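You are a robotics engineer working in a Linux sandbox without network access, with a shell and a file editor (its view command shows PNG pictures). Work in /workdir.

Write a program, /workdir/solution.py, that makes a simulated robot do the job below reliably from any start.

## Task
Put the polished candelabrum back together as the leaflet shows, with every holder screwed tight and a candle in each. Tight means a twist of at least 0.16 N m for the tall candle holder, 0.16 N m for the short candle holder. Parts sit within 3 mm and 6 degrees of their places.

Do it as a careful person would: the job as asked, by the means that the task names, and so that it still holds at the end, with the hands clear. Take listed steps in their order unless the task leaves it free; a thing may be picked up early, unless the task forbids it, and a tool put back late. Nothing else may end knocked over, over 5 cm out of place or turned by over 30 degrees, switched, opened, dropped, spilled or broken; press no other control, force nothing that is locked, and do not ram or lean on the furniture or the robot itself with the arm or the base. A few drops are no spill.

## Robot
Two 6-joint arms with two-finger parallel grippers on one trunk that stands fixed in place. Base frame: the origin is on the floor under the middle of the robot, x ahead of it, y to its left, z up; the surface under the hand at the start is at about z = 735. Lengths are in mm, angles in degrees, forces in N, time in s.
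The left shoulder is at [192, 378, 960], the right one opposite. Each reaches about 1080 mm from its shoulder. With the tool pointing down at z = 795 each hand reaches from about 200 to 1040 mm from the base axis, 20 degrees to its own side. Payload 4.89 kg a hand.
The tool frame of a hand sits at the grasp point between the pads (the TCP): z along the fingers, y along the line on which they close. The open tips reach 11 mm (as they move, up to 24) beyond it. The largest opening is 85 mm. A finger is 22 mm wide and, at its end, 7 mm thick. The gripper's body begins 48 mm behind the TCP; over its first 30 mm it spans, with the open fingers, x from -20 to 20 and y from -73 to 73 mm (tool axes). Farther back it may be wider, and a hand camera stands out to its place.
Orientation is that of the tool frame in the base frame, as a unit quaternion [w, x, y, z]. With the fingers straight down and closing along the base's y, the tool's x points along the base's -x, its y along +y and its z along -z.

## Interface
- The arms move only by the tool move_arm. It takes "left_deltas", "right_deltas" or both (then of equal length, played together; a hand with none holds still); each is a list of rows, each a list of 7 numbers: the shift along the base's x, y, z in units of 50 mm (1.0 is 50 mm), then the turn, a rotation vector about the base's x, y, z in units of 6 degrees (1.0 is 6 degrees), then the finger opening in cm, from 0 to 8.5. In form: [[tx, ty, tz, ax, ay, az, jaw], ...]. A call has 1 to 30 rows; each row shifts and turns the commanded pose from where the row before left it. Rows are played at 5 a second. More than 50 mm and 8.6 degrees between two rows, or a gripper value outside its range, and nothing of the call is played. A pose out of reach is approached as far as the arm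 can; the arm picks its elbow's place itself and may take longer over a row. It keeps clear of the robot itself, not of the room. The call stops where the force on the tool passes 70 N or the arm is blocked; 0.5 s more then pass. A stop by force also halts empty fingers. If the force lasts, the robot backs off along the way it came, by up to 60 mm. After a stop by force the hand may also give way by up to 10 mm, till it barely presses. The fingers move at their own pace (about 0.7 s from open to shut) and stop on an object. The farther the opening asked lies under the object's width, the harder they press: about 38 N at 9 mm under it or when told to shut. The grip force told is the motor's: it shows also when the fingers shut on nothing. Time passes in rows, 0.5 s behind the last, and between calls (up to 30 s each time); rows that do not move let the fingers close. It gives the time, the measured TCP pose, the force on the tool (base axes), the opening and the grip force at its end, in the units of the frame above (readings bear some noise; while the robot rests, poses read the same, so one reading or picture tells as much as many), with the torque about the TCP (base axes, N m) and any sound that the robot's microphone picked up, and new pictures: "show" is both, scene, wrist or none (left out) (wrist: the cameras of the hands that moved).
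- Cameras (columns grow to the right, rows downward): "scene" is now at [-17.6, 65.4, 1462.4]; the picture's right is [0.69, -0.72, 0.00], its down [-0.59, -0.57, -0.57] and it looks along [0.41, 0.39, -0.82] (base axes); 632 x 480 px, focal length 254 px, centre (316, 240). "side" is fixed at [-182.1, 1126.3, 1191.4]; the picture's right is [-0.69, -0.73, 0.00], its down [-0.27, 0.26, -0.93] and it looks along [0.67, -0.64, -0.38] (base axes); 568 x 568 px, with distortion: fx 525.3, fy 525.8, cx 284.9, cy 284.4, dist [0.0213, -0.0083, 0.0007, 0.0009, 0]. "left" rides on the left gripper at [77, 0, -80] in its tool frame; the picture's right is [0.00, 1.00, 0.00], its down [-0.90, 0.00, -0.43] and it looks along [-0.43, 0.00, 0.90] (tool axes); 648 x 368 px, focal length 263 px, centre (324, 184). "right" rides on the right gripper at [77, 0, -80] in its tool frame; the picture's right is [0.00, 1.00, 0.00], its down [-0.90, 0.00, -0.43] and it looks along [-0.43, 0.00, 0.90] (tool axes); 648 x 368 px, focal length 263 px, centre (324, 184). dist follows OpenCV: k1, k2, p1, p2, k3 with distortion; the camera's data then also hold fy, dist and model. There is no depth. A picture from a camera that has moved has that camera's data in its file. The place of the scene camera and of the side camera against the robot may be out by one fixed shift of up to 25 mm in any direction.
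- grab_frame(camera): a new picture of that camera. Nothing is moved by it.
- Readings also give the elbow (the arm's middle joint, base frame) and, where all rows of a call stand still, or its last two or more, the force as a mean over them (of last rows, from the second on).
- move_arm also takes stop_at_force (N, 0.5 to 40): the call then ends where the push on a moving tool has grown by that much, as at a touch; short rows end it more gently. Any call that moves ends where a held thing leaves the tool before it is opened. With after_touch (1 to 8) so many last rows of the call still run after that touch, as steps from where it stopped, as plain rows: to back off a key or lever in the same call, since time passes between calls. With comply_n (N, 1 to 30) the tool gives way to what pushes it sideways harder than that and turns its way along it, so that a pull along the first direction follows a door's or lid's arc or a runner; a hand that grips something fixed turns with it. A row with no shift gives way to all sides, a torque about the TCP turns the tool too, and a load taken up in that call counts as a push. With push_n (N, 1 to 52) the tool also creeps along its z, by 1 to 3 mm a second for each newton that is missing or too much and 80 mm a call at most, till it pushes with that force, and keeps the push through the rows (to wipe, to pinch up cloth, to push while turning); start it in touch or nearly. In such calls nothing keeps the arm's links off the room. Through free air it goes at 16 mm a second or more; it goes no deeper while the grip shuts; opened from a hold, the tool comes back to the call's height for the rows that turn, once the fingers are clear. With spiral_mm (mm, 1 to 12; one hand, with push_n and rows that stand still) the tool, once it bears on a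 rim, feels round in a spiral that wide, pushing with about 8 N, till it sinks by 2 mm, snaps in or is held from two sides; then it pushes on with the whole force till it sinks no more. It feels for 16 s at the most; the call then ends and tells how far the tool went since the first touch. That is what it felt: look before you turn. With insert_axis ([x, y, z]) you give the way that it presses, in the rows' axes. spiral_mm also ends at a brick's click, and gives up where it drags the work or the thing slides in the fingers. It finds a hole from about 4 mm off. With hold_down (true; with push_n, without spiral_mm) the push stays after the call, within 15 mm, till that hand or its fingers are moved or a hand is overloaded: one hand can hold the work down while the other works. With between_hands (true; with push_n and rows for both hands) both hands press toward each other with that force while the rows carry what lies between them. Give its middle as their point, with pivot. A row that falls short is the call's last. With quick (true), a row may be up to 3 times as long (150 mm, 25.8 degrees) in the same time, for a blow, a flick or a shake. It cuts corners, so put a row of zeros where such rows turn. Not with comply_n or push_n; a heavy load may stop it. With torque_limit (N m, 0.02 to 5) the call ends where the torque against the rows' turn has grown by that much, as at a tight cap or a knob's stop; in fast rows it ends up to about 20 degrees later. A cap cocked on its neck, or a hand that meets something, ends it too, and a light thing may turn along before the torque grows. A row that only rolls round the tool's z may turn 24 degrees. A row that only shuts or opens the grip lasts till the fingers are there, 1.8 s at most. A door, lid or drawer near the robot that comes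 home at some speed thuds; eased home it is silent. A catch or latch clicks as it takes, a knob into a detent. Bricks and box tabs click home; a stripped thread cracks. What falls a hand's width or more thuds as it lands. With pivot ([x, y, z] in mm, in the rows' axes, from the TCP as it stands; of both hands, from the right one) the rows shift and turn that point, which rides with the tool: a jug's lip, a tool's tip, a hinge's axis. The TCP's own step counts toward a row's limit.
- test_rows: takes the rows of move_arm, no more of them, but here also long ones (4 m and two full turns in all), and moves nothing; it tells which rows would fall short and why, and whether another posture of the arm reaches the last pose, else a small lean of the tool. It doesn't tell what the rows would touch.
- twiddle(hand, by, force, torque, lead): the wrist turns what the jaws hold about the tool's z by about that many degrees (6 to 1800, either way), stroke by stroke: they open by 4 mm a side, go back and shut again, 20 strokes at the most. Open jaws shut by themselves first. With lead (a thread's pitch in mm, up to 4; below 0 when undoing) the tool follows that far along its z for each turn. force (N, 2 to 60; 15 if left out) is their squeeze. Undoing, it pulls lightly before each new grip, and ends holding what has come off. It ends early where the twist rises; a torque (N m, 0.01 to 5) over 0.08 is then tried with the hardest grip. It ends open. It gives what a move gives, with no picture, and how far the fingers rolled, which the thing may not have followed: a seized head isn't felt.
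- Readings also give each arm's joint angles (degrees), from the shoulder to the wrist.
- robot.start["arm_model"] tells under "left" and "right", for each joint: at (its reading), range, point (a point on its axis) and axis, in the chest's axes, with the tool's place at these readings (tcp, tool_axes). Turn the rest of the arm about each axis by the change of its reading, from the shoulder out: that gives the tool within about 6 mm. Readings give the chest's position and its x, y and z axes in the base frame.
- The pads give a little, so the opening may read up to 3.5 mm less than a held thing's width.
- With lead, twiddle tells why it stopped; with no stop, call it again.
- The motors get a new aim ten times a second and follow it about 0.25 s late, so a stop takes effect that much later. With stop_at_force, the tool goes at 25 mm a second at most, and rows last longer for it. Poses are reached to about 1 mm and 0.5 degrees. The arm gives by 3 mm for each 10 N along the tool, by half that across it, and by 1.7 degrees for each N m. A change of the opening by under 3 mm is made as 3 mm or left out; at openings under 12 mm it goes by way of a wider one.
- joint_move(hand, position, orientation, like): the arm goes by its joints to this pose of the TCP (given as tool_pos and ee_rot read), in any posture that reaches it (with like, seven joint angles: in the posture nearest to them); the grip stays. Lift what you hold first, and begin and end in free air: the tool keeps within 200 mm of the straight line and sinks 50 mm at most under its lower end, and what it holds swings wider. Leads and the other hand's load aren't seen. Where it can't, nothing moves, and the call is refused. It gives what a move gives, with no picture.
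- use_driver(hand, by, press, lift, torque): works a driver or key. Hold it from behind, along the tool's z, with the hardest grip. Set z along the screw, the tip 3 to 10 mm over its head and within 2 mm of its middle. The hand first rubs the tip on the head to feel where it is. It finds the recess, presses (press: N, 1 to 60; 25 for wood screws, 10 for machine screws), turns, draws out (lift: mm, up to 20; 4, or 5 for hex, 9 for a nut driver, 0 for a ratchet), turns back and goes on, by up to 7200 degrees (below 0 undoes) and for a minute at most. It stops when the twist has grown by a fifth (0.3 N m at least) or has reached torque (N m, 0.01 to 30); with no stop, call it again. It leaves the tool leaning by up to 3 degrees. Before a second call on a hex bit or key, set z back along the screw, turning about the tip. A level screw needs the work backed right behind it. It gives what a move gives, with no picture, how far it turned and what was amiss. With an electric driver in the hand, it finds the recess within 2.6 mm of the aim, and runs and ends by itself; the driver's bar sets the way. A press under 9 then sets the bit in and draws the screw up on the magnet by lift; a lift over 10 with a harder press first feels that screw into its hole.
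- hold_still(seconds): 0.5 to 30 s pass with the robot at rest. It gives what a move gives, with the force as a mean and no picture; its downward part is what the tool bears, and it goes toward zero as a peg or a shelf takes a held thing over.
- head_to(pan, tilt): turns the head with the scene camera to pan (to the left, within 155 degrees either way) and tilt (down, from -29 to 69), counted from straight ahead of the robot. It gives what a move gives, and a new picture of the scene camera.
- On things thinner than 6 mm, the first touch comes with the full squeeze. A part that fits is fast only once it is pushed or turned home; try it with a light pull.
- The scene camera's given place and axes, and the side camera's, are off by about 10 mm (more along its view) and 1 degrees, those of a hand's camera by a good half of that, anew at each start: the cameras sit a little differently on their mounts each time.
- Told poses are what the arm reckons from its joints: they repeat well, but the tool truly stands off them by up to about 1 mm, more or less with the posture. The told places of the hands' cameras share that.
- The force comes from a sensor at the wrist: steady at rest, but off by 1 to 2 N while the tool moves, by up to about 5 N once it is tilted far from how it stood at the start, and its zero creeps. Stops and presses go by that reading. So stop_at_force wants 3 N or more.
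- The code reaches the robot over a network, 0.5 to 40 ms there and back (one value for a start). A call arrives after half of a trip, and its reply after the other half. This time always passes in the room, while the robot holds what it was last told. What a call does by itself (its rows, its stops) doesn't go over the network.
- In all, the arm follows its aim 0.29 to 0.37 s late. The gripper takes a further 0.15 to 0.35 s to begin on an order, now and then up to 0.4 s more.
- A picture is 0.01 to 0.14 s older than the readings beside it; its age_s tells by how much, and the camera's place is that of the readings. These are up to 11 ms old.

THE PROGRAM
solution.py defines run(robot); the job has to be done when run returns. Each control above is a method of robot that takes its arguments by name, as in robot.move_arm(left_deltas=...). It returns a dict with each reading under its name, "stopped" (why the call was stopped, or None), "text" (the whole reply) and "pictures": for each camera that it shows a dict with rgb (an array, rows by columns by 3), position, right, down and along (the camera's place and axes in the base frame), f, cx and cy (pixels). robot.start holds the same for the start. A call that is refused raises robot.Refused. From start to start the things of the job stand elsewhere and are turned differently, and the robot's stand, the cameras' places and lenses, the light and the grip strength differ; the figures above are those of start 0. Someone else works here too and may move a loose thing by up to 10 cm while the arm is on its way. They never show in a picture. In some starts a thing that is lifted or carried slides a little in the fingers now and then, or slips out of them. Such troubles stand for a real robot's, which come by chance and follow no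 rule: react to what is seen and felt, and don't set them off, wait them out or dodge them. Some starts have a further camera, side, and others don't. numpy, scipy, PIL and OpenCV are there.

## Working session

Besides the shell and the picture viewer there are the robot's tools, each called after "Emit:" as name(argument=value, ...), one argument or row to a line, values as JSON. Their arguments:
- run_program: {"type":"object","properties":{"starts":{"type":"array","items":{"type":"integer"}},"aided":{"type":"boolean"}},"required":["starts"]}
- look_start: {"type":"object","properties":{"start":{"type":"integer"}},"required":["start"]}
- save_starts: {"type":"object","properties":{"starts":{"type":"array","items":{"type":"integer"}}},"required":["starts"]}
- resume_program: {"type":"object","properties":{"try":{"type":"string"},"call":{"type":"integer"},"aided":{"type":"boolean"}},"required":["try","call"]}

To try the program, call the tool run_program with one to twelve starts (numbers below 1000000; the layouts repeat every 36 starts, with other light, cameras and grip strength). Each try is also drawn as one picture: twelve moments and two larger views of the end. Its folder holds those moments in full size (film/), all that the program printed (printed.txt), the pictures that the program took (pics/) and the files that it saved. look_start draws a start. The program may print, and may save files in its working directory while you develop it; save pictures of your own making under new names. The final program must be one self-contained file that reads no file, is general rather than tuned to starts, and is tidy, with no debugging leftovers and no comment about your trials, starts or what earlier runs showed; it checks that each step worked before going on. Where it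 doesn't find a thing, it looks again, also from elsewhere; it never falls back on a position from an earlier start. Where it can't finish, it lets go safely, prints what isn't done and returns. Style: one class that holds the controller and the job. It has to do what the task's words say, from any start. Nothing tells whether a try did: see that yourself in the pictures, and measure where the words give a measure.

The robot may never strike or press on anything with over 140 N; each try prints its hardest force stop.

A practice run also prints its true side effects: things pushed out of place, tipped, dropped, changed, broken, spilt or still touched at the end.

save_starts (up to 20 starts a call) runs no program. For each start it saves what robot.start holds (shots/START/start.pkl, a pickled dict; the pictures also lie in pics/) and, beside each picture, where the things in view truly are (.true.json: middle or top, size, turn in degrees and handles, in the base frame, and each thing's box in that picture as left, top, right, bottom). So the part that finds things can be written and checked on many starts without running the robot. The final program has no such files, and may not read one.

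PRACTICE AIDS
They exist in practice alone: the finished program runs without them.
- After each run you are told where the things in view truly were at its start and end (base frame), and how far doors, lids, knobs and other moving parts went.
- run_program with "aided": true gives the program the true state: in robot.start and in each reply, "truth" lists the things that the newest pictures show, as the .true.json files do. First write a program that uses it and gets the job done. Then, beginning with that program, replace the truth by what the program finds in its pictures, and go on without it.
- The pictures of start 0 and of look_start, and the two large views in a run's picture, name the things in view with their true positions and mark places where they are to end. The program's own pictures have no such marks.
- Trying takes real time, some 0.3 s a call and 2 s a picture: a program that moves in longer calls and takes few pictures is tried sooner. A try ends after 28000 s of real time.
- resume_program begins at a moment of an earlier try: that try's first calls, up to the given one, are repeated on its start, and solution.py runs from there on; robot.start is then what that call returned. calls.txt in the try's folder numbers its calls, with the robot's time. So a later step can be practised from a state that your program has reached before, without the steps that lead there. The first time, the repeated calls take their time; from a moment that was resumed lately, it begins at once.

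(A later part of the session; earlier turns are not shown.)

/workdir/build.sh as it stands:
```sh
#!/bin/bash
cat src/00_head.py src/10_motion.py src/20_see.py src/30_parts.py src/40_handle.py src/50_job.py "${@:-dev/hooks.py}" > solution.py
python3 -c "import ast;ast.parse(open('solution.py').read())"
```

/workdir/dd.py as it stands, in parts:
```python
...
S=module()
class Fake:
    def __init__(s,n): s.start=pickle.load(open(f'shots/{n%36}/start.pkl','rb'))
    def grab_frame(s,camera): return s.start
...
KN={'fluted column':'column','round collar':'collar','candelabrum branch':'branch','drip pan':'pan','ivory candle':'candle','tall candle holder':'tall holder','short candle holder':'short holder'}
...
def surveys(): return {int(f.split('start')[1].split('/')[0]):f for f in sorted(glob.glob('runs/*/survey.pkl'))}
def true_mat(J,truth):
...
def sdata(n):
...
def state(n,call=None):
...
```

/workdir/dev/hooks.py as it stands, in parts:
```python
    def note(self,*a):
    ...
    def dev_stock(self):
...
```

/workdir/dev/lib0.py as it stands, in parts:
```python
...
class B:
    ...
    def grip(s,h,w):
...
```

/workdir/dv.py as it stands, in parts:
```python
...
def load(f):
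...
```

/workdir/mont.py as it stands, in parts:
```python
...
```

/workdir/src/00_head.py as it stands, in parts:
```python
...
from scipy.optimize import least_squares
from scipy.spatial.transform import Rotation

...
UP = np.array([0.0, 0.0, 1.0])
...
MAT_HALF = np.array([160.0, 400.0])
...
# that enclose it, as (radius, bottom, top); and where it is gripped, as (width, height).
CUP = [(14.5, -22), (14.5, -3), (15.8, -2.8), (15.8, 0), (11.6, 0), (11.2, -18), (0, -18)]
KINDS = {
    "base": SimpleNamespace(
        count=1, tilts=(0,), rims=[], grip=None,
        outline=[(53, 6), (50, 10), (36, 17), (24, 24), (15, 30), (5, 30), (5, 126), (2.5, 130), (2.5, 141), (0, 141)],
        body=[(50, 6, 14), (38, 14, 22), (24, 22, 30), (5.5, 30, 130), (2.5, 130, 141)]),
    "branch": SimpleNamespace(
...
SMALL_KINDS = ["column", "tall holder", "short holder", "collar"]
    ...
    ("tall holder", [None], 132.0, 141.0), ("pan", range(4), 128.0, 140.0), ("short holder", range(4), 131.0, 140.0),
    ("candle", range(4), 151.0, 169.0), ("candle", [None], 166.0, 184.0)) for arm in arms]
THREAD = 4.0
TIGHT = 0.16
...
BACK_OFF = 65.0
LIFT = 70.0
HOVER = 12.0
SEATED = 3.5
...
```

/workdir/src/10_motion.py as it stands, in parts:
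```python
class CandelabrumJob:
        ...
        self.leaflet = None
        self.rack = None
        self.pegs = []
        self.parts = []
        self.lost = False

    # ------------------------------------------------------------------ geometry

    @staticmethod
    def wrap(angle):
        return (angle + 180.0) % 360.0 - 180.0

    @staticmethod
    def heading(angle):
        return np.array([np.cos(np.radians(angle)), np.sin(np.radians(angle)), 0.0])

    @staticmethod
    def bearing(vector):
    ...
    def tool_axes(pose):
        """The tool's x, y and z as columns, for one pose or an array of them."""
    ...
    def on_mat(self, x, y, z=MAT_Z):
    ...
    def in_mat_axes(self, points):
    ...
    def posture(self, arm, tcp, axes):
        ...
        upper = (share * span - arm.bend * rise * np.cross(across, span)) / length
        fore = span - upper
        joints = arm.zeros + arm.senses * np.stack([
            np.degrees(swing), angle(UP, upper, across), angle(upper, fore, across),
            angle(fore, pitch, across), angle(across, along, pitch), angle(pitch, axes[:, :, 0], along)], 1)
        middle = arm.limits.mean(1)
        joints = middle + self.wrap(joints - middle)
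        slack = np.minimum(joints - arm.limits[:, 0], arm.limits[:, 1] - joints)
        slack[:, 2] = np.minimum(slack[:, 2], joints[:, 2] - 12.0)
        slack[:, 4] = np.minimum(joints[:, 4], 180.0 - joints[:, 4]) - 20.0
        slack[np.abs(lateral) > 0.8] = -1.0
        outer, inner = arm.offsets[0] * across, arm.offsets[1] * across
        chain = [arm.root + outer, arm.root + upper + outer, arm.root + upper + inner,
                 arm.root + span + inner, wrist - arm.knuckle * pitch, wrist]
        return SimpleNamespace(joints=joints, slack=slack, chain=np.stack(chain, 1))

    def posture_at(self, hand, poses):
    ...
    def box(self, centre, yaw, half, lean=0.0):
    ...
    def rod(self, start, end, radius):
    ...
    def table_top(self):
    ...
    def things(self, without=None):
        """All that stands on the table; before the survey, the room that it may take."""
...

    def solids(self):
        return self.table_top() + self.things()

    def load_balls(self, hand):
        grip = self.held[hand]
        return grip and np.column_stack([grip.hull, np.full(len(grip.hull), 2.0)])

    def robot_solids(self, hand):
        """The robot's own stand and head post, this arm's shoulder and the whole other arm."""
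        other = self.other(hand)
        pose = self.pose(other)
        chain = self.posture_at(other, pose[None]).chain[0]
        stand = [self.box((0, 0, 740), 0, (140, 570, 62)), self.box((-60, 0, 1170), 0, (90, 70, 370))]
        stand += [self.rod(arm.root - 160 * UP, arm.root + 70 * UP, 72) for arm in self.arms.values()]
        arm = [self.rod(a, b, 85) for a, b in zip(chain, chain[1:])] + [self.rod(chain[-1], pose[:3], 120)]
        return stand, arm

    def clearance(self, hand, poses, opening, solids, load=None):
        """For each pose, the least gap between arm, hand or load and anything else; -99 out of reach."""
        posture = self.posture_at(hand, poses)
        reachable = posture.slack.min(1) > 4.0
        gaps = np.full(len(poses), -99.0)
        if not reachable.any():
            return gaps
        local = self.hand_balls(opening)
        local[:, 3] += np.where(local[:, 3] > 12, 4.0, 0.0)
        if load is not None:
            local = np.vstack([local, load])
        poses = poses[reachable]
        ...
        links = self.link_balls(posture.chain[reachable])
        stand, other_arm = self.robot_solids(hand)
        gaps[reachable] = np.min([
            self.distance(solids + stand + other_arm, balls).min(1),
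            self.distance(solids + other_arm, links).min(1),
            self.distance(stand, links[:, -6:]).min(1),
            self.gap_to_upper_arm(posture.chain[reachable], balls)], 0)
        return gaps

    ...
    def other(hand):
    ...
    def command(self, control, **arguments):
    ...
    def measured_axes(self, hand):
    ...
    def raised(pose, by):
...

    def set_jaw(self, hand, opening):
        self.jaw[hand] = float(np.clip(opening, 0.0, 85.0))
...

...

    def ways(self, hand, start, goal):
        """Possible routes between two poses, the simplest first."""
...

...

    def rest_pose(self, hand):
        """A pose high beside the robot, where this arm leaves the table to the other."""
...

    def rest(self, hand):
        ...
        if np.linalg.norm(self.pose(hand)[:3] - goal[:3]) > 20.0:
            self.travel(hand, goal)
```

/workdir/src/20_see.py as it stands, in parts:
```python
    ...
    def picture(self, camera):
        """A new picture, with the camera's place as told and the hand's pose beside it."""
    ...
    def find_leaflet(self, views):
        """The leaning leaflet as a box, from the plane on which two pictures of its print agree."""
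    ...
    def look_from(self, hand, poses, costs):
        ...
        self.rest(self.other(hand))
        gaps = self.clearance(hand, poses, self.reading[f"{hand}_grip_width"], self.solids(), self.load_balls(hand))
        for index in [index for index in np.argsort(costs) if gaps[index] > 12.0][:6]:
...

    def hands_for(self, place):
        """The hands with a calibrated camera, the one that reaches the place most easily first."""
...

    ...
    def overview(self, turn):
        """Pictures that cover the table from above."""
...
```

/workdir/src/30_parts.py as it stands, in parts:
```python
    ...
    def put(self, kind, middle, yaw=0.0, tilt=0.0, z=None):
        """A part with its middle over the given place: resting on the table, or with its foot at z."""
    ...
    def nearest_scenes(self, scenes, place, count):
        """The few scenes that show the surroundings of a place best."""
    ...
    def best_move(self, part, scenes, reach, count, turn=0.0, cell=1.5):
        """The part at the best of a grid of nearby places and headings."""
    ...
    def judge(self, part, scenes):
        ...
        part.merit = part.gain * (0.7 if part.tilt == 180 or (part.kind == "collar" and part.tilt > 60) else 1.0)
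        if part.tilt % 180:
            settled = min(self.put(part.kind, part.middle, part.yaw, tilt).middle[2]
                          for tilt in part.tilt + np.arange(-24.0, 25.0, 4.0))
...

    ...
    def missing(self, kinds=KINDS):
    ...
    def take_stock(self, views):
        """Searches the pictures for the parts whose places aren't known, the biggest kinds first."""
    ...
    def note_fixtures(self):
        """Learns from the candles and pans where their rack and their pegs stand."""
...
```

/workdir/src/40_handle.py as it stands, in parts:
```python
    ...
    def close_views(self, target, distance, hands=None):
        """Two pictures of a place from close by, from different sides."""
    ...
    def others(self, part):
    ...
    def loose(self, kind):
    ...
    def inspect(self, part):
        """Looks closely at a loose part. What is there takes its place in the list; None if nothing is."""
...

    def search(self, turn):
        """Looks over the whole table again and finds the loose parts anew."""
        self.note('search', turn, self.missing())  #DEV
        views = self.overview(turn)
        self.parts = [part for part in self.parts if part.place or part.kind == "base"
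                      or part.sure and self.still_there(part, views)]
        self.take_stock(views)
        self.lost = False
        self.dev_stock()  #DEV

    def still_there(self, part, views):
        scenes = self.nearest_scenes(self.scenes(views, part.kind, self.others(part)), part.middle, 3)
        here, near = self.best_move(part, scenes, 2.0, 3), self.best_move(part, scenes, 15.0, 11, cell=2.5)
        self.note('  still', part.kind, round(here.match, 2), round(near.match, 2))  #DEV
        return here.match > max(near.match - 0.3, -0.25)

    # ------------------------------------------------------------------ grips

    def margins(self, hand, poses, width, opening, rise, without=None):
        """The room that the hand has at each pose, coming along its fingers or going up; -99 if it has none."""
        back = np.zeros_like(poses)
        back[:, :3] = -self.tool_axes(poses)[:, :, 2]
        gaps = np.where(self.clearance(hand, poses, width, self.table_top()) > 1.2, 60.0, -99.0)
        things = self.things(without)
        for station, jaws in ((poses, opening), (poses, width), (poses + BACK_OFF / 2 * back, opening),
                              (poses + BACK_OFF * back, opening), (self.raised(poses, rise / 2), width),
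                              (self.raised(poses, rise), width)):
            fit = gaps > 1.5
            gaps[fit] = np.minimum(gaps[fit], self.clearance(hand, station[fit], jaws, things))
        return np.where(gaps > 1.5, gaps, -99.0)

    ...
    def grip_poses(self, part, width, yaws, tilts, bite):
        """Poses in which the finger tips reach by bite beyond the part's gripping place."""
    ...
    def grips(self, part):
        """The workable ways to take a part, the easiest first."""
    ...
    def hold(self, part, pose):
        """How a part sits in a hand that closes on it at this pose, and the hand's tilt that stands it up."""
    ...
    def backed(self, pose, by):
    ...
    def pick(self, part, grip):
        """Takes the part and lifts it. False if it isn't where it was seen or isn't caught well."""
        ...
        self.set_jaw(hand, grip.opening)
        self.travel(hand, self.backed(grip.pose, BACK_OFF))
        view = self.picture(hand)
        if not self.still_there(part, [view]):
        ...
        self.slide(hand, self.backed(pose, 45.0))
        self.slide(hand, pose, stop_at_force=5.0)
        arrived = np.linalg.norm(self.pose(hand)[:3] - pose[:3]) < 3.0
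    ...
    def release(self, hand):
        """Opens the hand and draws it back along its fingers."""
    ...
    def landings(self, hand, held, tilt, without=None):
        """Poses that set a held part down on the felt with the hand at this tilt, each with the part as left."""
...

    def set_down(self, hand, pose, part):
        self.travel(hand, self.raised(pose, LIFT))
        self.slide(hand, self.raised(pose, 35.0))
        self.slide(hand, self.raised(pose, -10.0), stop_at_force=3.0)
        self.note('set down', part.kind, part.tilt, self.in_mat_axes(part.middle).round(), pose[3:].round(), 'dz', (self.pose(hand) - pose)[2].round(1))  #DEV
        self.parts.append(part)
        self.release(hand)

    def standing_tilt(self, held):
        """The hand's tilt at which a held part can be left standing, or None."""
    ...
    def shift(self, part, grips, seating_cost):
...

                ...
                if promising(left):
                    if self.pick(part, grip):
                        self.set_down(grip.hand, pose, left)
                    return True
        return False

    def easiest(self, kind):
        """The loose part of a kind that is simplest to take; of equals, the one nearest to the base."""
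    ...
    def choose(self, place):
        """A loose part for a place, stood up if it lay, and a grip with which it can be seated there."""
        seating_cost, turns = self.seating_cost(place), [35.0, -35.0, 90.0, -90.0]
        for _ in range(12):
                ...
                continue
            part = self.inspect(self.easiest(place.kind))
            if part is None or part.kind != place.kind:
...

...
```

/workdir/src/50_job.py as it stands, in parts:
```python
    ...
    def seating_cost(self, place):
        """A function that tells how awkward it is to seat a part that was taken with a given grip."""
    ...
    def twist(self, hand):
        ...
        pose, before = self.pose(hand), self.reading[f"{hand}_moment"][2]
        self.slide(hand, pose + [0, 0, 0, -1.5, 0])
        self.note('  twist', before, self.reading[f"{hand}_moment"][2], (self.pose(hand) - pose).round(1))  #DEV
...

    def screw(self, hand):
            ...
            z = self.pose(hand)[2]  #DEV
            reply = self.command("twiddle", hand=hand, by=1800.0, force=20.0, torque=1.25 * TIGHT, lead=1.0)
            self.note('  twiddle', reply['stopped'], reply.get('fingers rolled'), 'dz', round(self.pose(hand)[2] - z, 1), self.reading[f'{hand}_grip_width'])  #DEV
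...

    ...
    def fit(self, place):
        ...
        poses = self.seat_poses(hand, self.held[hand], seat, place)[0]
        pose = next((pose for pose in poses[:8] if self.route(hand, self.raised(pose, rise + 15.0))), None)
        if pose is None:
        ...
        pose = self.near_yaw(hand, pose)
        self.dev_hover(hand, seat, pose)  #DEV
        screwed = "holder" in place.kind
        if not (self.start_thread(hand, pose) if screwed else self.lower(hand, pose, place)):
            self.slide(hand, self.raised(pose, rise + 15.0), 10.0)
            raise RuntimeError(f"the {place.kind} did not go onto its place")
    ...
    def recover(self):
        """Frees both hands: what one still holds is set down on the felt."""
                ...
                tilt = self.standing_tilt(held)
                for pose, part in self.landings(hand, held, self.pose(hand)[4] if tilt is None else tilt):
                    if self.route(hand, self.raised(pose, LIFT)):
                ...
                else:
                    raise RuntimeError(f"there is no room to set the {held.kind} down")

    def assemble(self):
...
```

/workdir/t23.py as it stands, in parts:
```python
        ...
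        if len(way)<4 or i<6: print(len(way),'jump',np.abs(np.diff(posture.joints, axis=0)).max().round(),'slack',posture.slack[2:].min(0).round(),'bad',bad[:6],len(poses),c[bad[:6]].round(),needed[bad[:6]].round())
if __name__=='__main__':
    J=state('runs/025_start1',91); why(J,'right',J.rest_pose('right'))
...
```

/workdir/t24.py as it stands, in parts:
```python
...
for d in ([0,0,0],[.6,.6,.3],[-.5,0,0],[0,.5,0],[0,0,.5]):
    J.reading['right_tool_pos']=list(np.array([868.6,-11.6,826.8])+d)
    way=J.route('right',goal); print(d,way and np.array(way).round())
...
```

View /workdir/runs/025_start17/film.png

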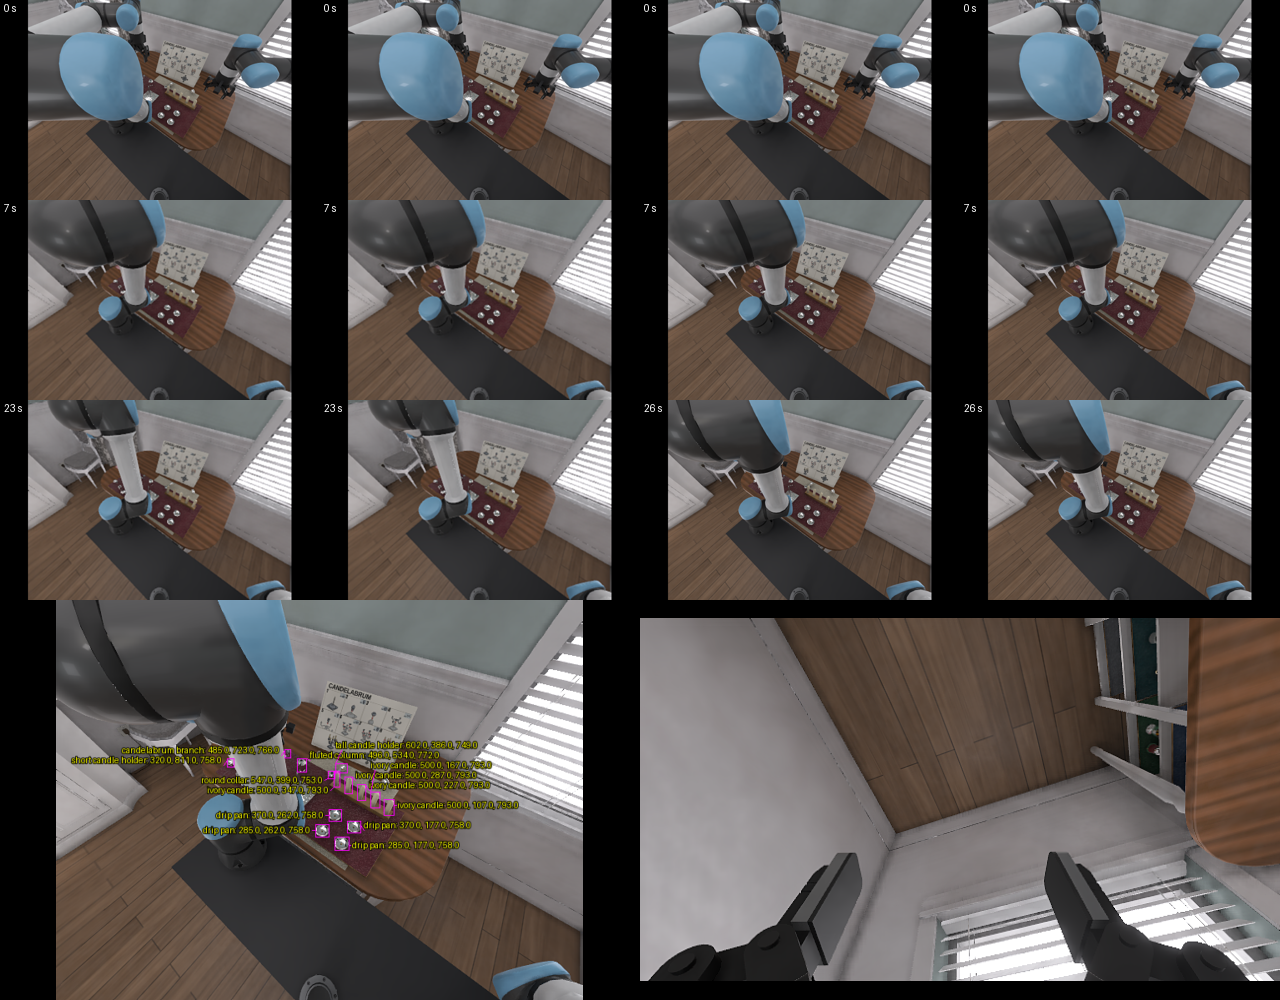

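```bash
cd /workdir && grep "pick\|set down\|=====\|locate\|pull\|twist \|spiral\|touch" runs/025_start22/log.txt | cut -c1-150 | head -70; cat > t26.py <<'E'
from dd import *
J=state('runs/025_start22',359); J.lost=False
place=[p for p in S.PLACES if p.kind=='short holder'][1]
p=J.easiest('short holder'); t=time.time(); g=J.grips(p); print(len(g),set(x.hand for x in g),time.time()-t)
c=J.seating_cost(place)
print({(x.hand,x.pose[4],x.bite):c(x) for x in g if x.pose[4]==0})
seat=J.seat(place)
for hand in S.HANDS:
  pose=J.grip_poses(seat,30.5,[45.],[0.],8.5)[0]; held=J.hold(seat,pose)
  poses=np.array([[0,0,0,y,0] for y in np.arange(0,360,15.)],float); poses[:,:3]=seat.foot-J.tool_axes(poses)@held.foot
  print(hand,J.margins(hand,poses,30.5,44.5,21).round(),J.posture_at(hand,poses).slack[:,5].round(),J.posture_at(hand,poses).slack.min(0).round(),J.clearance(hand,poses,30.5,[]).round())
print(J.pose('left'),J.pose('right'))
E
python3 t26.py
```

```text
[78 #44 p20] ===== column None
[110 #54 p23] pick column left [-1.  0.] bite 12.0 open 58.0 cost 1 w 41.6 23.1 [-0.4  0.3  0.3]
[119 #59 p23] set down column 81 [111. 141. 762.] [330.   0.] dz 0.7
[144 #71 p26] pick column left [510.  30.] bite 12.0 open 58.0 cost 41 w 41.6 23.9 [-0.1 -0.5  0.2]
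[156 #76 p26] set down column 0 [111. 141. 772.] [ 30. -51.] dz 2.3
[176 #86 p30] locate left [-1.  -1.6  0. ] -0.5 0.82
[187 #92 p31] pick column left [330. -30.] bite 12.0 open 58.0 cost 24 w 40.8 23.5 [ 0.  -0.7 -0.7]
[202 #97 p32]   touch True left [-0.6 -0.7  0.1] [-0.9, -0.6, 1.4] 40.8
[205 #100 p33] ===== collar None
[224 #108 p37] locate left [0.  0.1 0. ] -0.2 0.81
[236 #114 p38] pick collar left [315.   0.] bite 8.5 open 52.3 cost 17 w 34.3 21.3 [ 0.2  0.6 -0.2]
[246 #119 p39]   touch True left [37.7  0.5  0.3] [0.0, 0.7, 0.1] 34.3
[254 #120 p39]   spiral [-0.8 -1.  -0.8]  it sank and bears again, or is held from two 
[255 #121 p39]   touch True left [-0.8 -0.1  0.1] [0.3, 0.7, 0.2] 33.5
[258 #124 p40] ===== branch None
[278 #134 p43] pick tall holder left [62.  0.] bite 12.0 open 48.5 cost 4 w 29.6 19.5 [ 0.3 -0.1 -0.6]
[292 #139 p43] set down tall holder 82 [121. 121. 757.] [330.   0.] dz 1.2
[316 #151 p46] pick short holder left [-11. -30.] bite 12.0 open 48.5 cost 25 w 29.6 23.4 [-0.5  0.1 -0.2]
[327 #156 p46] set down short holder 0 [ -74. -359.  762.] [300.  16.] dz 0.4
[351 #166 p50] locate left [ 0.1 -0.1  0. ] 0.2 0.78
[362 #172 p51] pick branch left [388.   0.] bite 8.5 open 52.5 cost 9 w 34.1 21.4 [-0.4  0.  -0.5]
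[374 #177 p52]   touch True left [17.2  0.2  0.1] [-0.3, 0.4, -3.9] 34.1
[384 #178 p52]   spiral [-0.3 -0.9 -0.2]  it sank and bears again, or is held from two 
[385 #179 p52]   touch True left [-0.3  0.   0.1] [0.0, 0.0, -2.5] 34.1
[388 #182 p53] ===== tall holder None
[410 #192 p56] pick tall holder left [509.  30.] bite 6.0 open 48.5 cost 101 w 29.6 20.2 [ 0.4 -0.  -1. ]
[423 #197 p56] set down tall holder 0 [ 46. 286. 769.] [330. -52.] dz 0.0
[447 #207 p60] locate left [0.2 0.5 0. ] 0.0 0.59
[458 #213 p61] pick tall holder left [345.   0.] bite 12.0 open 48.5 cost 0 w 30.4 20.5 [ 0.1 -0.4 -0.2]
[468 #218 p62]   touch True left [ 4.8 -0.4 -0.1] [-2.5, -1.0, -0.7] 30.4
[472 #220 p62]   pull 3.4 0.0
[586 #222 p62]   twiddle the twist at the wrist rose to the torque asked for 459.0 dz -1.1 45.5
[588 #224 p62]   twist 0.02 0.18 [-0.2  0.1 -0.2 -1.3 -0.1]
[601 #225 p62]   twiddle the twist at the wrist rose to the torque asked for 1.0 dz 0.0 44.7
[603 #227 p62]   twist 0.0 0.18 [-0.1  0.   0.  -1.2  0. ]
[615 #228 p62]   twiddle the twist at the wrist rose to the torque asked for 0.0 dz -0.1 44.7
[618 #230 p62]   twist 0.03 0.21 [ 0.   0.  -0.1 -1.1  0. ]
[630 #231 p62]   twiddle the twist at the wrist rose to the torque asked for 0.0 dz 0.0 44.7
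[632 #233 p62]   twist 0.03 0.28 [-0.2  0.1  0.  -1.  -0. ]
[636 #236 p63] ===== pan 0
[655 #244 p67] locate left [-1.5 -1.6  0. ] 0.0 0.58
[666 #250 p68] pick pan left [315.   0.] bite 12.0 open 67.7 cost 1 w 48.1 24.0 [0.4 0.4 0.6]
[676 #255 p69]   touch True left [-0.7  0.6 -0.1] [-0.1, -0.1, 0.3] 48.1
[680 #258 p70] ===== pan 1
[700 #266 p74] locate left [ 1.6 -0.2  0. ] 0.0 0.6
[713 #272 p75] pick pan left [300.   0.] bite 12.0 open 67.7 cost 0 w 49.7 19.9 [-0.2 -0.   0.1]
[726 #277 p76]   touch True left [-1.   0.6 -0.1] [-0.1, -0.3, -0.5] 49.7
[729 #280 p77] ===== pan 2
[748 #288 p81] locate left [-0.2  1.9  0. ] 0.0 0.5
[760 #294 p82] pick pan left [285.   0.] bite 12.0 open 67.7 cost 0 w 48.1 23.5 [-0.3  0.5 -0.5]
[771 #299 p83]   touch True left [-2.1 -0.   0.2] [0.8, 0.3, 0.3] 48.1
[774 #302 p84] ===== pan 3
[793 #310 p88] locate left [-1.3 -0.1  0. ] 0.0 0.56
[802 #316 p89] pick pan left [285.   0.] bite 12.0 open 67.7 cost 0 w 48.1 23.3 [ 0.4 -0.2 -0.3]
[811 #321 p90]   touch True left [9.8 0.4 0.1] [-1.4, -0.6, -0.8] 48.1
[817 #322 p90]   spiral [-0.2 -2.  -1.6]  it sank and bears again, or is held from two 
[818 #323 p90]   touch True left [-0.7  0.3  0.3] [-0.5, -0.3, -0.2] 48.1
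[822 #326 p91] ===== short holder 0
[843 #334 p95] locate left [ 1.  -2.8  0. ] 0.0 0.59
[854 #340 p96] pick short holder left [0. 0.] bite 8.5 open 48.5 cost 10 w 30.4 21.2 [0.4 0.4 0. ]
[865 #345 p97]   touch True left [ 3.9 -0.1 -0.4] [-0.4, -0.6, 0.0] 30.4
[868 #347 p97]   pull 3.7 0.0
[982 #349 p97]   twiddle the twist at the wrist rose to the torque asked for 407.0 dz 0.0 45.5
[985 #351 p97]   twist 0.01 0.21 [-0.2 -0.2 -0.1 -1.2 -0.2]
[988 #354 p98] ===== short holder 1
[1000 #359 p100] ===== short holder 1
[1037 #363 p102] ===== short holder 1
[1074 #367 p104] ===== short holder 1
[1110 #371 p106] ===== short holder 1
1240 {'right'} 1.513179063796997
{('right', np.float64(0.0), 12.0): inf, ('right', np.float64(0.0), 8.5): inf, ('right', np.float64(0.0), 6.0): inf, ('right', np.float64(0.0), 3.5): inf}
left [ 12.  12.  12.  12.  12.  12.  12.  12.  12.  12.  12.  12.  12. -99.  12.  12.  12.  12.  12.  12.  12.  12.  12.  12.] [156. 171. 164. 149. 134. 119. 104.  89.  74.  59.  44.  29.  14.  -1.   6.  21.  36.  51.  66.  81.  96. 111. 126. 141.] [151.  99.  42. 148.  70.  -1.] [ 60.  60.  60.  60.  60.  60.  60.  60.  60.  60.  60.  60.  60. -99.  60.  60.  60.  60.  60.  60.  60.  60.  60.  60.]
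right [-99. -99. -99. -99. -99. -99. -99. -99. -99. -99. -99. -99. -99. -99. -99. -99. -99. -99. -99. -99. -99. -99. -99. -99.] [121. 136. 151. 166. 169. 154. 139. 124. 109.  94.  79.  64.  49.  34.  19.   4.   1.  16.  31.  46.  61.  76.  91. 106.] [116.  35. -12. 143.  70.   1.] [-99. -99. -99. -99. -99. -99. -99. -99. -99. -99. -99. -99. -99. -99. -99. -99. -99. -99. -99. -99. -99. -99. -99. -99.]
[ 217.1   787.7  1130.4    66.59    0.19] [505.3   -6.2  836.9    9.07 -19.39]
```

```bash
cd /workdir && python3 - <<'E'
def sub(f,a,b):
    s=open(f).read(); assert s.count(a)==1,(f,a,s.count(a)); open(f,'w').write(s.replace(a,b))
def cut(f,a,b,new):
    s=open(f).read(); i=s.index(a); j=s.index(b,i) if b else len(s); open(f,'w').write(s[:i]+new+s[j:])
sub('src/00_head.py','from scipy.spatial','from scipy.sparse.csgraph import dijkstra\nfrom scipy.spatial')
f='src/10_motion.py'
sub(f,'joints[:, 2] - 12.0)','joints[:, 2] - 7.0)')
sub(f,'180.0 - joints[:, 4]) - 20.0','180.0 - joints[:, 4]) - 15.0')
cut(f,'    def solids(self):','    def load_balls','''    def solids(self, hand):
        """All that a hand has to keep clear of on its way: table, things, the wall behind and the other arm."""
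        pose = self.pose(self.other(hand))
        chain = self.posture_at(self.other(hand), pose[None]).chain[0]
        arm = [self.rod(a, b, 85) for a, b in zip(chain, chain[1:])] + [self.rod(chain[-1], pose[:3], 120)]
        wall = self.box(self.on_mat(530, 0), self.mat.yaw, (50, 1500, 900))
        return self.table_top() + self.things() + arm + [wall]

''')
cut(f,'    def robot_solids','        gaps = np.full(len(poses), -99.0)','''    def own_body(self):
        """The robot's stand, head post and shoulders."""
        return [self.box((0, 0, 740), 0, (140, 570, 62)), self.box((-60, 0, 1170), 0, (90, 70, 370))] + [
            self.rod(arm.root - 160 * UP, arm.root + 70 * UP, 72) for arm in self.arms.values()]

    def clearance(self, hand, poses, opening, solids, load=None, slack=10.0):
        """For each pose, the least gap between arm, hand or load and anything else; -99 out of reach."""
        posture = self.posture_at(hand, poses)
        reachable = posture.slack.min(1) > slack
''')
sub(f,'''        stand, other_arm = self.robot_solids(hand)
        gaps[reachable] = np.min([
            self.distance(solids + stand + other_arm, balls).min(1),
            self.distance(solids + other_arm, links).min(1),
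            self.distance(stand, links[:, -6:]).min(1),
''','''        body = self.own_body()
        gaps[reachable] = np.min([
            self.distance(solids + body, balls).min(1), self.distance(solids, links).min(1),
            self.distance(body, links[:, -6:]).min(1),
''')
cut(f,'    @staticmethod\n    def subdivide','    def set_jaw','''    def polar(self, hand, poses):
        """Poses as an arm meets them: swing and distance from its shoulder, height, yaw against the swing, tilt."""
        arm = self.arms[hand]
        out = poses[:, :2] - arm.root[:2]
        swing = np.degrees(np.arctan2(out[:, 1], out[:, 0]))
        roll = -arm.senses[5] * self.posture_at(hand, poses).joints[:, 5]
        return np.column_stack([swing, np.hypot(*out.T), poses[:, 2], roll + self.wrap(poses[:, 3] - swing - roll), poses[:, 4]])

    def unpolar(self, hand, polar):
        swing, distance, z, yaw, tilt = polar.T
        x, y, _ = self.arms[hand].root
        return np.column_stack([x + distance * np.cos(np.radians(swing)), y + distance * np.sin(np.radians(swing)),
                                z, yaw + swing, tilt])

    @staticmethod
    def steps(a, b, step):
        """How many rows of at most step mm and 7.5 degrees lead from one polar pose to another."""
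        swing, distance, z, yaw, tilt = np.moveaxis(b - a, -1, 0)
        arc = np.radians(swing) * np.maximum(a[..., 1], b[..., 1])
        return np.maximum(np.sqrt(arc ** 2 + distance ** 2 + z ** 2) / step, np.hypot(yaw + swing, tilt) / 7.5)

    @staticmethod
    def between(a, b, steps):
        """The poses of a leg, without its start, in about so many steps; it begins and ends gently."""
        count = max(1, int(np.ceil(steps)))
        weights = np.array([0.4, 0.8] + [1.0] * (count - 2) + [0.8, 0.4] if count > 1 else [1.0])
        return a + np.cumsum(weights)[:, None] / weights.sum() * (b - a)

    def play(self, hand, poses, **options):
        """Moves the hand through the poses, a row each. True unless it was stopped."""
        start, ordered = self.pose(hand)[:3], self.ordered[hand]
        if ordered is not None and np.linalg.norm(ordered - start) < 1.5:
            start += 0.75 * (ordered - start)
        axes = np.concatenate([[self.measured_axes(hand)], self.tool_axes(poses)])
        turns = Rotation.from_matrix(axes[1:] @ axes[:-1].transpose(0, 2, 1)).as_rotvec(degrees=True)
        rows = np.column_stack([np.diff(np.vstack([start, poses[:, :3]]), axis=0) / 50.0, turns / 6.0,
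                                np.full(len(turns), self.jaw[hand] / 10.0)])
        self.ordered[hand] = None
        for first in range(0, len(rows), 30):
            if self.command("move_arm", **{f"{hand}_deltas": rows[first:first + 30].tolist()}, **options)["stopped"]:
                return False
        self.ordered[hand] = poses[-1, :3]
        return True

    def slide(self, hand, pose, step=20.0, **options):
        """Moves the hand straight to a pose nearby. True unless it was stopped."""
        start = self.pose(hand)
        way = np.array([*(pose - start)[:3], self.wrap(pose[3] - start[3]), pose[4] - start[4]])
        steps = max(np.linalg.norm(way[:3]) / step, np.linalg.norm(way[3:]) / 7.5)
        return self.play(hand, self.between(start, start + way, steps), **options)

''')
cut(f,'    def ways(self','    def rest_pose','''    def stations(self, hand, ends):
        """Polar poses at which a route between two ends may turn: above and behind them, and scattered between."""
        moves = [(0, inward, up, 0, 0) for up in (30, 70, 120, 190, 270) for inward in (0, -60)]
        random = np.random.default_rng(0)
        scattered = ends[0] + random.uniform(size=(120, 1)) * (ends[1] - ends[0]) + random.uniform(
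            (-15, -130, 0, -50, -20), (15, 130, 260, 50, 20), (120, 5)) * random.uniform(0.3, 1.5, (120, 1))
        scattered[:, 4] *= random.uniform(size=120)
        if self.held[hand]:
            places = self.in_mat_axes(self.unpolar(hand, scattered)[:, :3])
            scattered = scattered[(np.abs(places[:, :2]) < MAT_HALF).all(1)]
        return np.vstack([ends[0] + moves, ends[1] + moves, scattered])

    def route(self, hand, goal):
        """The poses of a short route to the goal that keeps the joints in range and clear of everything, or None."""
        def gaps(poses):
            return self.clearance(hand, poses, self.reading[f"{hand}_grip_width"], solids, self.load_balls(hand), 2.0)

        def spare(poses):
            from_ends = end_gaps - 2.0 + 0.3 * np.linalg.norm(poses[:, None, :3] - ends[:, :3], axis=2)
            return gaps(poses) - np.minimum(from_ends.min(1), 22.0)

        @functools.lru_cache(maxsize=None)
        def free(a, b):
            poses = self.unpolar(hand, np.linspace(nodes[a], nodes[b], int(self.steps(nodes[a], nodes[b], 15.0)) + 2))
            return np.abs(np.diff(self.posture_at(hand, poses).joints, axis=0)).max() < 25.0 and spare(poses[1:]).min() >= 0

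        solids, ends = self.solids(hand), np.array([self.pose(hand), goal])
        end_gaps = np.maximum(gaps(ends), -5.0)
        nodes = self.polar(hand, ends)
        if end_gaps[1] < 0:
            return None
        stations = self.stations(hand, nodes)
        nodes = np.vstack([nodes, stations[spare(self.unpolar(hand, stations)) >= 0]])
        costs = self.steps(nodes[:, None], nodes, 45.0) + 3.0
        for _ in range(150):
            before = dijkstra(costs, indices=1, return_predecessors=True)[1]
            if before[0] < 0:
                break
            path = [0]
            while path[-1] != 1:
                path.append(before[path[-1]])
            blocked = next(((a, b) for a, b in zip(path, path[1:]) if not free(a, b)), None)
            if not blocked:
                step = 30.0 if self.held[hand] else 45.0
                legs = [self.between(a, b, self.steps(a, b, step)) for a, b in zip(nodes[path], nodes[path[1:]])]
                return self.unpolar(hand, np.vstack([np.vstack([leg, leg[-1]]) for leg in legs])[:-1])
            costs[blocked] = costs[blocked[::-1]] = np.inf
        return None

    def travel(self, hand, goal):
        """Brings the hand through free air to the goal. False, with nothing moved, if there is no way."""
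        poses = self.route(hand, goal)
        if poses is None:
            return False
        if not self.play(hand, poses):
            raise RuntimeError(f"the {hand} hand was stopped on its way")
        if np.linalg.norm(self.pose(hand)[:3] - goal[:3]) > 6.0:
            raise RuntimeError(f"the {hand} hand fell short")
        return True

''')
sub(f,'''> 20.0:
            self.travel(hand, goal)''','''> 20.0 and not self.travel(hand, goal):
            raise RuntimeError(f"the {hand} hand has no clear way back")''')
f='src/20_see.py'
cut(f,'        gaps = self.clearance(hand, poses, self.reading','    def hands_for','''        gaps = self.clearance(hand, poses, self.reading[f"{hand}_grip_width"], self.solids(hand), slack=15.0)
        roomy = [index for index in np.argsort(costs + 2.0 * np.maximum(30.0 - gaps, 0.0)) if gaps[index] > 15.0]
        return self.picture(hand) if any(self.travel(hand, poses[index]) for index in roomy[:4]) else None

''')
f='src/40_handle.py'
sub(f,'''        self.travel(hand, self.backed(grip.pose, BACK_OFF))
''','''        if not self.travel(hand, self.backed(grip.pose, BACK_OFF)):
            raise RuntimeError(f"there is no way to the {part.kind}")
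''')
sub(f,'''    def set_down(self, hand, pose, part):
        self.travel(hand, self.raised(pose, LIFT))
''','''    def set_down(self, hand, pose, part):
        """Leaves the held part on the felt. False, with nothing moved, if there is no way to the pose."""
        if not self.travel(hand, self.raised(pose, LIFT)):
            return False
''')
sub(f,'''        self.parts.append(part)
        self.release(hand)
''','''        self.parts.append(part)
        self.release(hand)
        return True
''')
sub(f,'''                    if self.pick(part, grip):
                        self.set_down(grip.hand, pose, left)
''','''                    if self.pick(part, grip) and not self.set_down(grip.hand, pose, left):
                        self.recover()
''')
cut(f,'    def search(self','    def still_there','''    def search(self, turn):
        """Looks over the whole table again, forgets the loose parts that have gone and finds the missing ones."""
        self.note('search', turn, self.missing())  #DEV
        views = self.overview(turn)
        self.parts = [part for part in self.parts
                      if part.place or part.kind == "base" or self.match_near(part, views, 9.0) > -0.1]
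        self.take_stock(views)
        self.lost = False
        self.dev_stock()  #DEV

    def look_for(self, kind):
        """Searches, from ever other sides, till nothing is lost and a loose part of this kind is known."""
        for turn in (35.0, -35.0, 90.0, -90.0):
            if self.lost or not self.loose(kind):
                self.search(turn)
            for part in [part for some in SMALL_KINDS for part in self.loose(some) if not part.sure]:
                if kind in SMALL_KINDS and not self.loose(kind):
                    self.inspect(part)
            if self.loose(kind):
                return
        raise RuntimeError(f"no {kind} is to be found")

    def match_near(self, part, views, reach):
        """How well the part matches the pictures at the best place within reach, from -1 to 1."""
        scenes = self.nearest_scenes(self.scenes(views, part.kind, self.others(part)), part.middle, 3)
        match = self.best_move(part, scenes, reach, 2 * int(np.ceil(reach / 3.0)) + 1, cell=2.0).match
        if reach == 9.0 and match < 0.3: self.note('  near', part.kind, self.in_mat_axes(part.middle).round(), round(match, 2))  #DEV
        return match

''')
cut(f,'    def still_there','    # ------------------------------------------------------------------ grips','''    def still_there(self, part, views):
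        self.note('  still', part.kind, round(self.match_near(part, views, 2.0), 2), round(self.match_near(part, views, 15.0), 2))  #DEV
        return self.match_near(part, views, 2.0) > max(self.match_near(part, views, 15.0) - 0.3, -0.25)

''')
cut(f,'        seating_cost, turns =','            part = self.inspect(self.easiest','''        seating_cost = self.seating_cost(place)
        for _ in range(8):
            self.look_for(place.kind)
''')
f='src/30_parts.py'
sub(f,'''        if part.tilt % 180:
            settled''','''        if part.kind == "candle" and part.tilt:
            hull = part.foot + self.shapes["candle"].hull @ part.axes.T
            in_rack = self.rack and self.distance([self.rack], np.column_stack([hull, np.zeros(len(hull))])).min() < -6.0
            part.merit *= 0.0 if in_rack else 0.5
        if part.tilt % 180:
            settled''')
f='src/50_job.py'
cut(f,'        pose = next((pose for pose in poses[:8]','        self.dev_hover','''        pose = next((pose for pose in poses[:6] if self.travel(hand, self.raised(pose, rise))), None)
        if pose is None:
            raise RuntimeError(f"there is no way to the place of the {place.kind}")
''')
sub(f,'self.raised(pose, rise + 15.0), 10.0)','self.raised(pose, rise), 10.0)')
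sub('src/00_head.py','HOVER = 12.0','HOVER = 25.0')
cut(f,'                for pose, part in self.landings','                    raise RuntimeError(f"there is no room','''                landings = self.landings(hand, held, self.pose(hand)[4] if tilt is None else tilt)
                if not any(self.set_down(hand, pose, part) for pose, part in landings):
''')
sub(f,'[0, 0, 0, -1.5, 0]','[0, 0, 0, -2.0, 0]')
sub(f,'torque=1.25 * TIGHT','torque=1.4 * TIGHT')
E
grep -n "near_yaw\|subdivide\|\.follow\|robot_solids" src/*.py; ./build.sh; cat > t27.py <<'E'
from dd import *
for n in surveys():
    J,V=sdata(n); L=J.find_leaflet(V['leaf']) if len(V['leaf'])==2 else None
    if L: print(n,J.in_mat_axes(L.centre).round(),round(J.wrap(J.bearing(L.axes[:,1])-90-J.mat.yaw)))
E
python3 t27.py; grep -h -o "short  \[[^]]*\] t[0-9]*" runs/02[0-5]*/log.txt | sort -u | awk '{gsub(/\[/,""); if ($2>0) print}' | tr '\n' ';'; grep -v "still\|exact\|inspect" runs/025_start5/log.txt | tail -42 | cut -c1-150
```

```text
0 [317.  62. 872.] -2
12 [348.  99. 872.] 18
15 [338.  87. 872.] -2
19 [369.   8. 872.] 2
22 [355. -54. 872.] 15
30 [349. -87. 872.] -4
33 [376. -27. 872.] 2
7 [376. -84. 872.] 10
5 [362. -12. 872.] -2
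1 [356. -44. 872.] 18
short   80  -2 758] t87;short   81   0 758] t87;short   81  -1 758] t87;short  146  82 758] t87;short  147  82 758] t86;[1430 #449 p121]   spiral [ 3.9 -0.5 -1. ]  it sank and bears again, or is held from two 
[1434 #451 p121]   pull 3.7 0.0
[1499 #452 p121]   twiddle None 940.0 dz -2.2 45.1
[1548 #453 p121]   twiddle the twist at the wrist rose to the torque asked for 408.0 dz -0.2 45.6
[1550 #455 p121]   twist 0.02 0.23 [-0.1  0.   0.  -1.  -0. ]
[1553 #457 p121] placed short holder [-29. -88. 893.] t 0 y 0 d [0. 0. 0.] g 0 0 m 0.0 err [  0.8   1.2 -37. ] t0
[1553 #458 p122]   sits 1 match 0.98 rim [-0.6 -1.   0. ] 0.0 0.6
[1553 #458 p122] ===== candle 0
[1580 #467 p126] locate right [-3.3 -2.6  0. ] 0.0 0.51
[1591 #473 p127] pick candle right [45.  0.] bite 12.0 open 38.9 cost 2 w 20.9 31.9 [-0.   0.6  0. ]
[1598 #477 p128] hover right [45.  0.] foot [ 0.4 -0.  70.3] snap [0. 0. 0.] 0 err [-0.5 -0.2 -0.3] t0
[1601 #478 p128]   touch True left [-4.1 -0.   0. ] [-0.1, -0.1, 0.1] 20.9
[1604 #480 p128] placed candle [ 61.   2. 944.] t 0 y 0 d [0. 0. 0.] g 0 0 m 0.0 no truth
[1604 #481 p129]   sits 1 match 0.62 rim [0. 0. 0.] 0.0 0.0
[1604 #481 p129] ===== candle 1
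[1627 #489 p133] locate right [ 1.5 -1.6  0. ] 0.0 0.5
[1640 #495 p134] pick candle right [315.   0.] bite 12.0 open 38.9 cost 1 w 20.9 28.6 [-0.4  0.7  0.4]
[1652 #500 p135] hover right [-30.   0.] foot [-0.8 -0.  70.7] snap [0. 0. 0.] 0 err [-0.6  0.8  0.3] t0
[1655 #501 p135]   touch True left [-4.3  0.4  0. ] [-0.2, 0.6, 0.8] 20.9
[1658 #503 p135] placed candle [-29.  94. 944.] t 0 y 0 d [0. 0. 0.] g 0 0 m 0.0 no truth
[1658 #504 p136]   sits 1 match 0.55 rim [0. 0. 0.] 0.0 0.0
[1658 #504 p136] ===== candle 2
[1679 #512 p140] locate right [0.5 1.4 0. ] 0.0 0.5
[1691 #518 p141] pick candle right [315.   0.] bite 12.0 open 38.9 cost 1 w 20.9 29.2 [-0.2 -0.3 -0.8]
[1699 #522 p142] hover right [-30.   0.] foot [ 0.1  0.  69.5] snap [0. 0. 0.] 0 err [-0.3  0.3 -0.1] t1
[1702 #523 p142]   touch True left [-4.   0.7  0.4] [0.1, -0.5, 0.9] 20.9
[1705 #525 p142] placed candle [-123.    3.  944.] t 0 y 0 d [0. 0. 0.] g 0 0 m 0.0 no truth
[1705 #526 p143]   sits 1 match 0.48 rim [0. 0. 0.] 0.0 0.0
[1705 #526 p143] ===== candle 3
[1727 #534 p147] locate right [-0.5  0.7  0. ] 0.0 0.41
[1737 #540 p148] pick candle right [315.   0.] bite 12.0 open 38.9 cost 1 w 20.9 29.2 [-0.  -0.5 -0.3]
[1745 #544 p149] hover right [-45.   0.] foot [ 0.3  0.  70. ] snap [0. 0. 0.] 0 err [-1.3  1.2 -0.6] t1
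[1748 #545 p149]   touch True left [-4.2 -0.4  0.3] [-0.6, -0.9, 1.3] 20.9
[1751 #547 p149] placed candle [-31. -90. 944.] t 0 y 0 d [0. 0. 0.] g 0 0 m 0.0 no truth
[1751 #548 p150]   sits 1 match 0.69 rim [0. 0. 0.] 0.0 0.0
[1751 #548 p150] ===== candle None
[1776 #557 p154] locate right [ 0.1 -0.6  0. ] 0.0 0.51
[1789 #563 p155] pick candle right [330.   0.] bite 12.0 open 38.9 cost 0 w 20.4 27.7 [-0.2  0.6 -0.1]
[1800 #568 p156] hover right [-30.   0.] foot [-0.5 -0.  70.2] snap [0. 0. 0.] 0 err [-1.5  0.2 -0.6] t0
[1803 #569 p156]   touch True left [-4.  -0.   0.3] [-1.2, 0.0, 0.7] 20.4
[1806 #571 p156] placed candle [-30.   2. 959.] t 0 y -1 d [0. 0. 0.] g 0 0 m 0.0 no truth
[1806 #572 p157]   sits 1 match 0.66 rim [0. 0. 0.] 0.0 0.0
```

```bash
cd /workdir && sed -i 's/("candle", range(4), 151.0, 169.0), ("candle", \[None\], 166.0, 184.0)/("candle", range(4), 147.0, 169.0), ("candle", [None], 162.0, 184.0)/; s/(11.6, 0), (11.2, -18), (0, -18)/(11.6, 0), (11.2, -22), (0, -22)/' src/00_head.py && git diff --stat 2>/dev/null | tail -1; sed -i 's/(11.2, -22), (0, -22)/(11.2, -18), (0, -18)/' src/00_head.py && ./build.sh && cat > kin.py <<'E'
"""kinematic dry run: kin.py layout[:seed] ..."""
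from dd import *
from dv import things
from scipy.spatial.transform import Rotation as R
import traceback
class Refused(Exception): pass
class Bot:
    Refused=Refused
    def __init__(s,n):
        s.start=pickle.load(open(f'shots/{n%36}/start.pkl','rb')); s.st=dict(s.start); s.rows=0; s.n=0
    def move_arm(s,left_deltas=None,right_deltas=None,**k):
        h='left' if left_deltas else 'right'; rows=np.array(left_deltas or right_deltas); s.n+=1
        assert len(rows)<=30 and np.linalg.norm(rows[:,:3],axis=1).max()<=1.0 and (np.linalg.norm(rows[:,3:6],axis=1).max()*6<=8.6 or not rows[:,3:5].any()),rows
        w,x,y,z=s.st[h+'_ee_rot']; r=R.from_quat([x,y,z,w])
        for row in rows: r=R.from_rotvec(row[3:6]*6,degrees=True)*r
        x,y,z,w=r.as_quat(); s.st[h+'_ee_rot']=[w,x,y,z]; s.st[h+'_tool_pos']=list(np.array(s.st[h+'_tool_pos'])+rows[:,:3].sum(0)*50)
        s.st[h+'_grip_width']=rows[-1,6]*10; s.rows+=len(rows); s.st['time_s']=s.rows/5; s.st['stopped']=None
        return dict(s.st)
class Dry(S.CandelabrumJob):
    def setup(s,n,seed):
        s.rng=np.random.default_rng(seed*100+n); s.T=things(n); s.tm=true_mat(s,s.T); s.tm.yaw=s.wrap(s.tm.yaw); s.log=[]; s.looks=s.nolook=s.noroute=0; s.seed=seed
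    def note(s,*a): s.log.append(' '.join(map(str,a)))
    def dev_part(s,*a): pass
    def dev_stock(s): pass
    def dev_hover(s,*a): pass
    def picture(s,c): return SimpleNamespace(camera=c)
    def look(s,*a):
        v=super().look(*a); s.looks+=1; s.nolook+=v is None; return v
    def route(s,*a):
        v=super().route(*a); s.noroute+=v is None; return v
    def find_table(s): return s.tm
    def find_mat(s,*a): return s.tm
    def balance(s,v): pass
    def aim(s,v,m): return v
    def fit_mount(s,v): return np.zeros(6) if len(v)>=4 else None
    def find_leaflet(s,v): return s.box(s.on_mat(s.rng.uniform(330,376),s.rng.uniform(-90,100),872),s.mat.yaw+s.rng.uniform(-5,18),S.LEAFLET_HALF,S.LEAFLET_LEAN)
    def take_stock(s,views):
        if s.parts: return
        s.parts=[s.put('base',s.on_mat(-25,0),s.mat.yaw)]
        for t in s.T:
            k=KN.get(t['name'])
            if not k: continue
            tilt=t['tilt'] if t['tilt']>10 and k not in('pan','candle','branch') else 0
            s.parts.append(s.put(k,np.array(t['centre']),t['yaw'] if k=='branch' else s.rng.uniform(0,360),tilt,z=S.MAT_Z+S.PEG_HEIGHT if k=='pan' else None))
        s.note_fixtures()
        for _ in range(200):
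            p=s.put('short holder',s.on_mat(s.rng.uniform(60,170),s.rng.uniform(-40,120)),s.rng.uniform(0,360),87)
            h=p.foot+s.shapes[p.kind].hull@p.axes.T
            if s.distance(s.things(),np.column_stack([h,0*h[:,0]])).min()>8: break
        s.parts.append(p)
    def inspect(s,part):
        part.views=s.close_views(part.middle,150.0+0.7*s.shapes[part.kind].radius+0.4*s.shapes[part.kind].height); part.sure=True; return part
    def still_there(s,*a): return True
    def match_near(s,*a): return 1
    def align(s,part,*a): return part,.7
    def snap(s,*a): return np.zeros(3),.7
    def sits(s,*a): return True
    def holding(s,h): return bool(s.held[h])
    def set_jaw(s,h,o):
        for k in S.KINDS.values():
            if k.grip and abs(o+S.SQUEEZE-k.grip[0])<1e-6: o=k.grip[0]
        return super().set_jaw(h,o)
    def slide(s,h,pose,step=20.,**k):
        if k.get('stop_at_force')==3.0: pose=s.raised(pose,10.)
        return super().slide(h,pose,step)
    def lower(s,h,pose,place): return s.slide(h,pose)
    def start_thread(s,h,pose): return s.slide(h,pose+[0,0,0,-96,0])
    def screw(s,h): return True
def dry(n,seed):
    J=Dry(Bot(n)); J.setup(n,seed); t=time.process_time()
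    try: J.assemble()
    except Exception: J.note('EXC',traceback.format_exc())
    return J,time.process_time()-t
if __name__=='__main__':
    for a in sys.argv[1:]:
        n,seed=(list(map(int,a.split(':')))+[0])[:2]; J,t=dry(n,seed)
        picks=[l for l in J.log if l.startswith('pick')]; costs=[int(l.split('cost ')[1].split()[0]) for l in picks]
        print(a,'fitted',sum(bool(p.place) for p in J.parts),'cal',J.calibrated,'picks',len(picks),'maxcost',max(costs,default=0),'looks',J.looks,'none',J.nolook,'noroute',J.noroute,'t',round(J.reading['time_s']),'cpu',round(t),[l[:400] for l in J.log if l.startswith(('TROUBLE','EXC'))][:2],flush=True)
        open(f'v/kin{n}_{seed}.txt','w').write('\n'.join(J.log))
E
export OMP_NUM_THREADS=1 OPENBLAS_NUM_THREADS=1; (python3 kin.py 17 1 > v/k1.txt 2>&1 &) ; python3 kin.py 22 31; sleep 5; cat v/k1.txt
```

```text
22 fitted 17 cal ['left', 'right'] picks 25 maxcost 45 looks 103 none 0 noroute 0 t 697 cpu 97 []
31 fitted 0 cal [] picks 0 maxcost 0 looks 0 none 0 noroute 1 t 0 cpu 1 ['EXC Traceback (most recent call last):\n  File "/workdir/kin.py", line 71, in dry\n    try: J.assemble()\n         ~~~~~~~~~~^^\n  File "/workdir/solution.py", line 1633, in assemble\n    self.take_stock(self.survey())\n                    ~~~~~~~~~~~^^\n  File "/workdir/solution.py", line 799, in survey\n    self.rest(hand)\n    ~~~~~~~~~^^^^^^\n  File "/workdir/solution.py", line 508, in rest\n    raise Ru']
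17 fitted 0 cal [] picks 0 maxcost 0 looks 0 none 0 noroute 1 t 0 cpu 1 ['EXC Traceback (most recent call last):\n  File "/workdir/kin.py", line 71, in dry\n    try: J.assemble()\n         ~~~~~~~~~~^^\n  File "/workdir/solution.py", line 1633, in assemble\n    self.take_stock(self.survey())\n                    ~~~~~~~~~~~^^\n  File "/workdir/solution.py", line 799, in survey\n    self.rest(hand)\n    ~~~~~~~~~^^^^^^\n  File "/workdir/solution.py", line 508, in rest\n    raise Ru']
```

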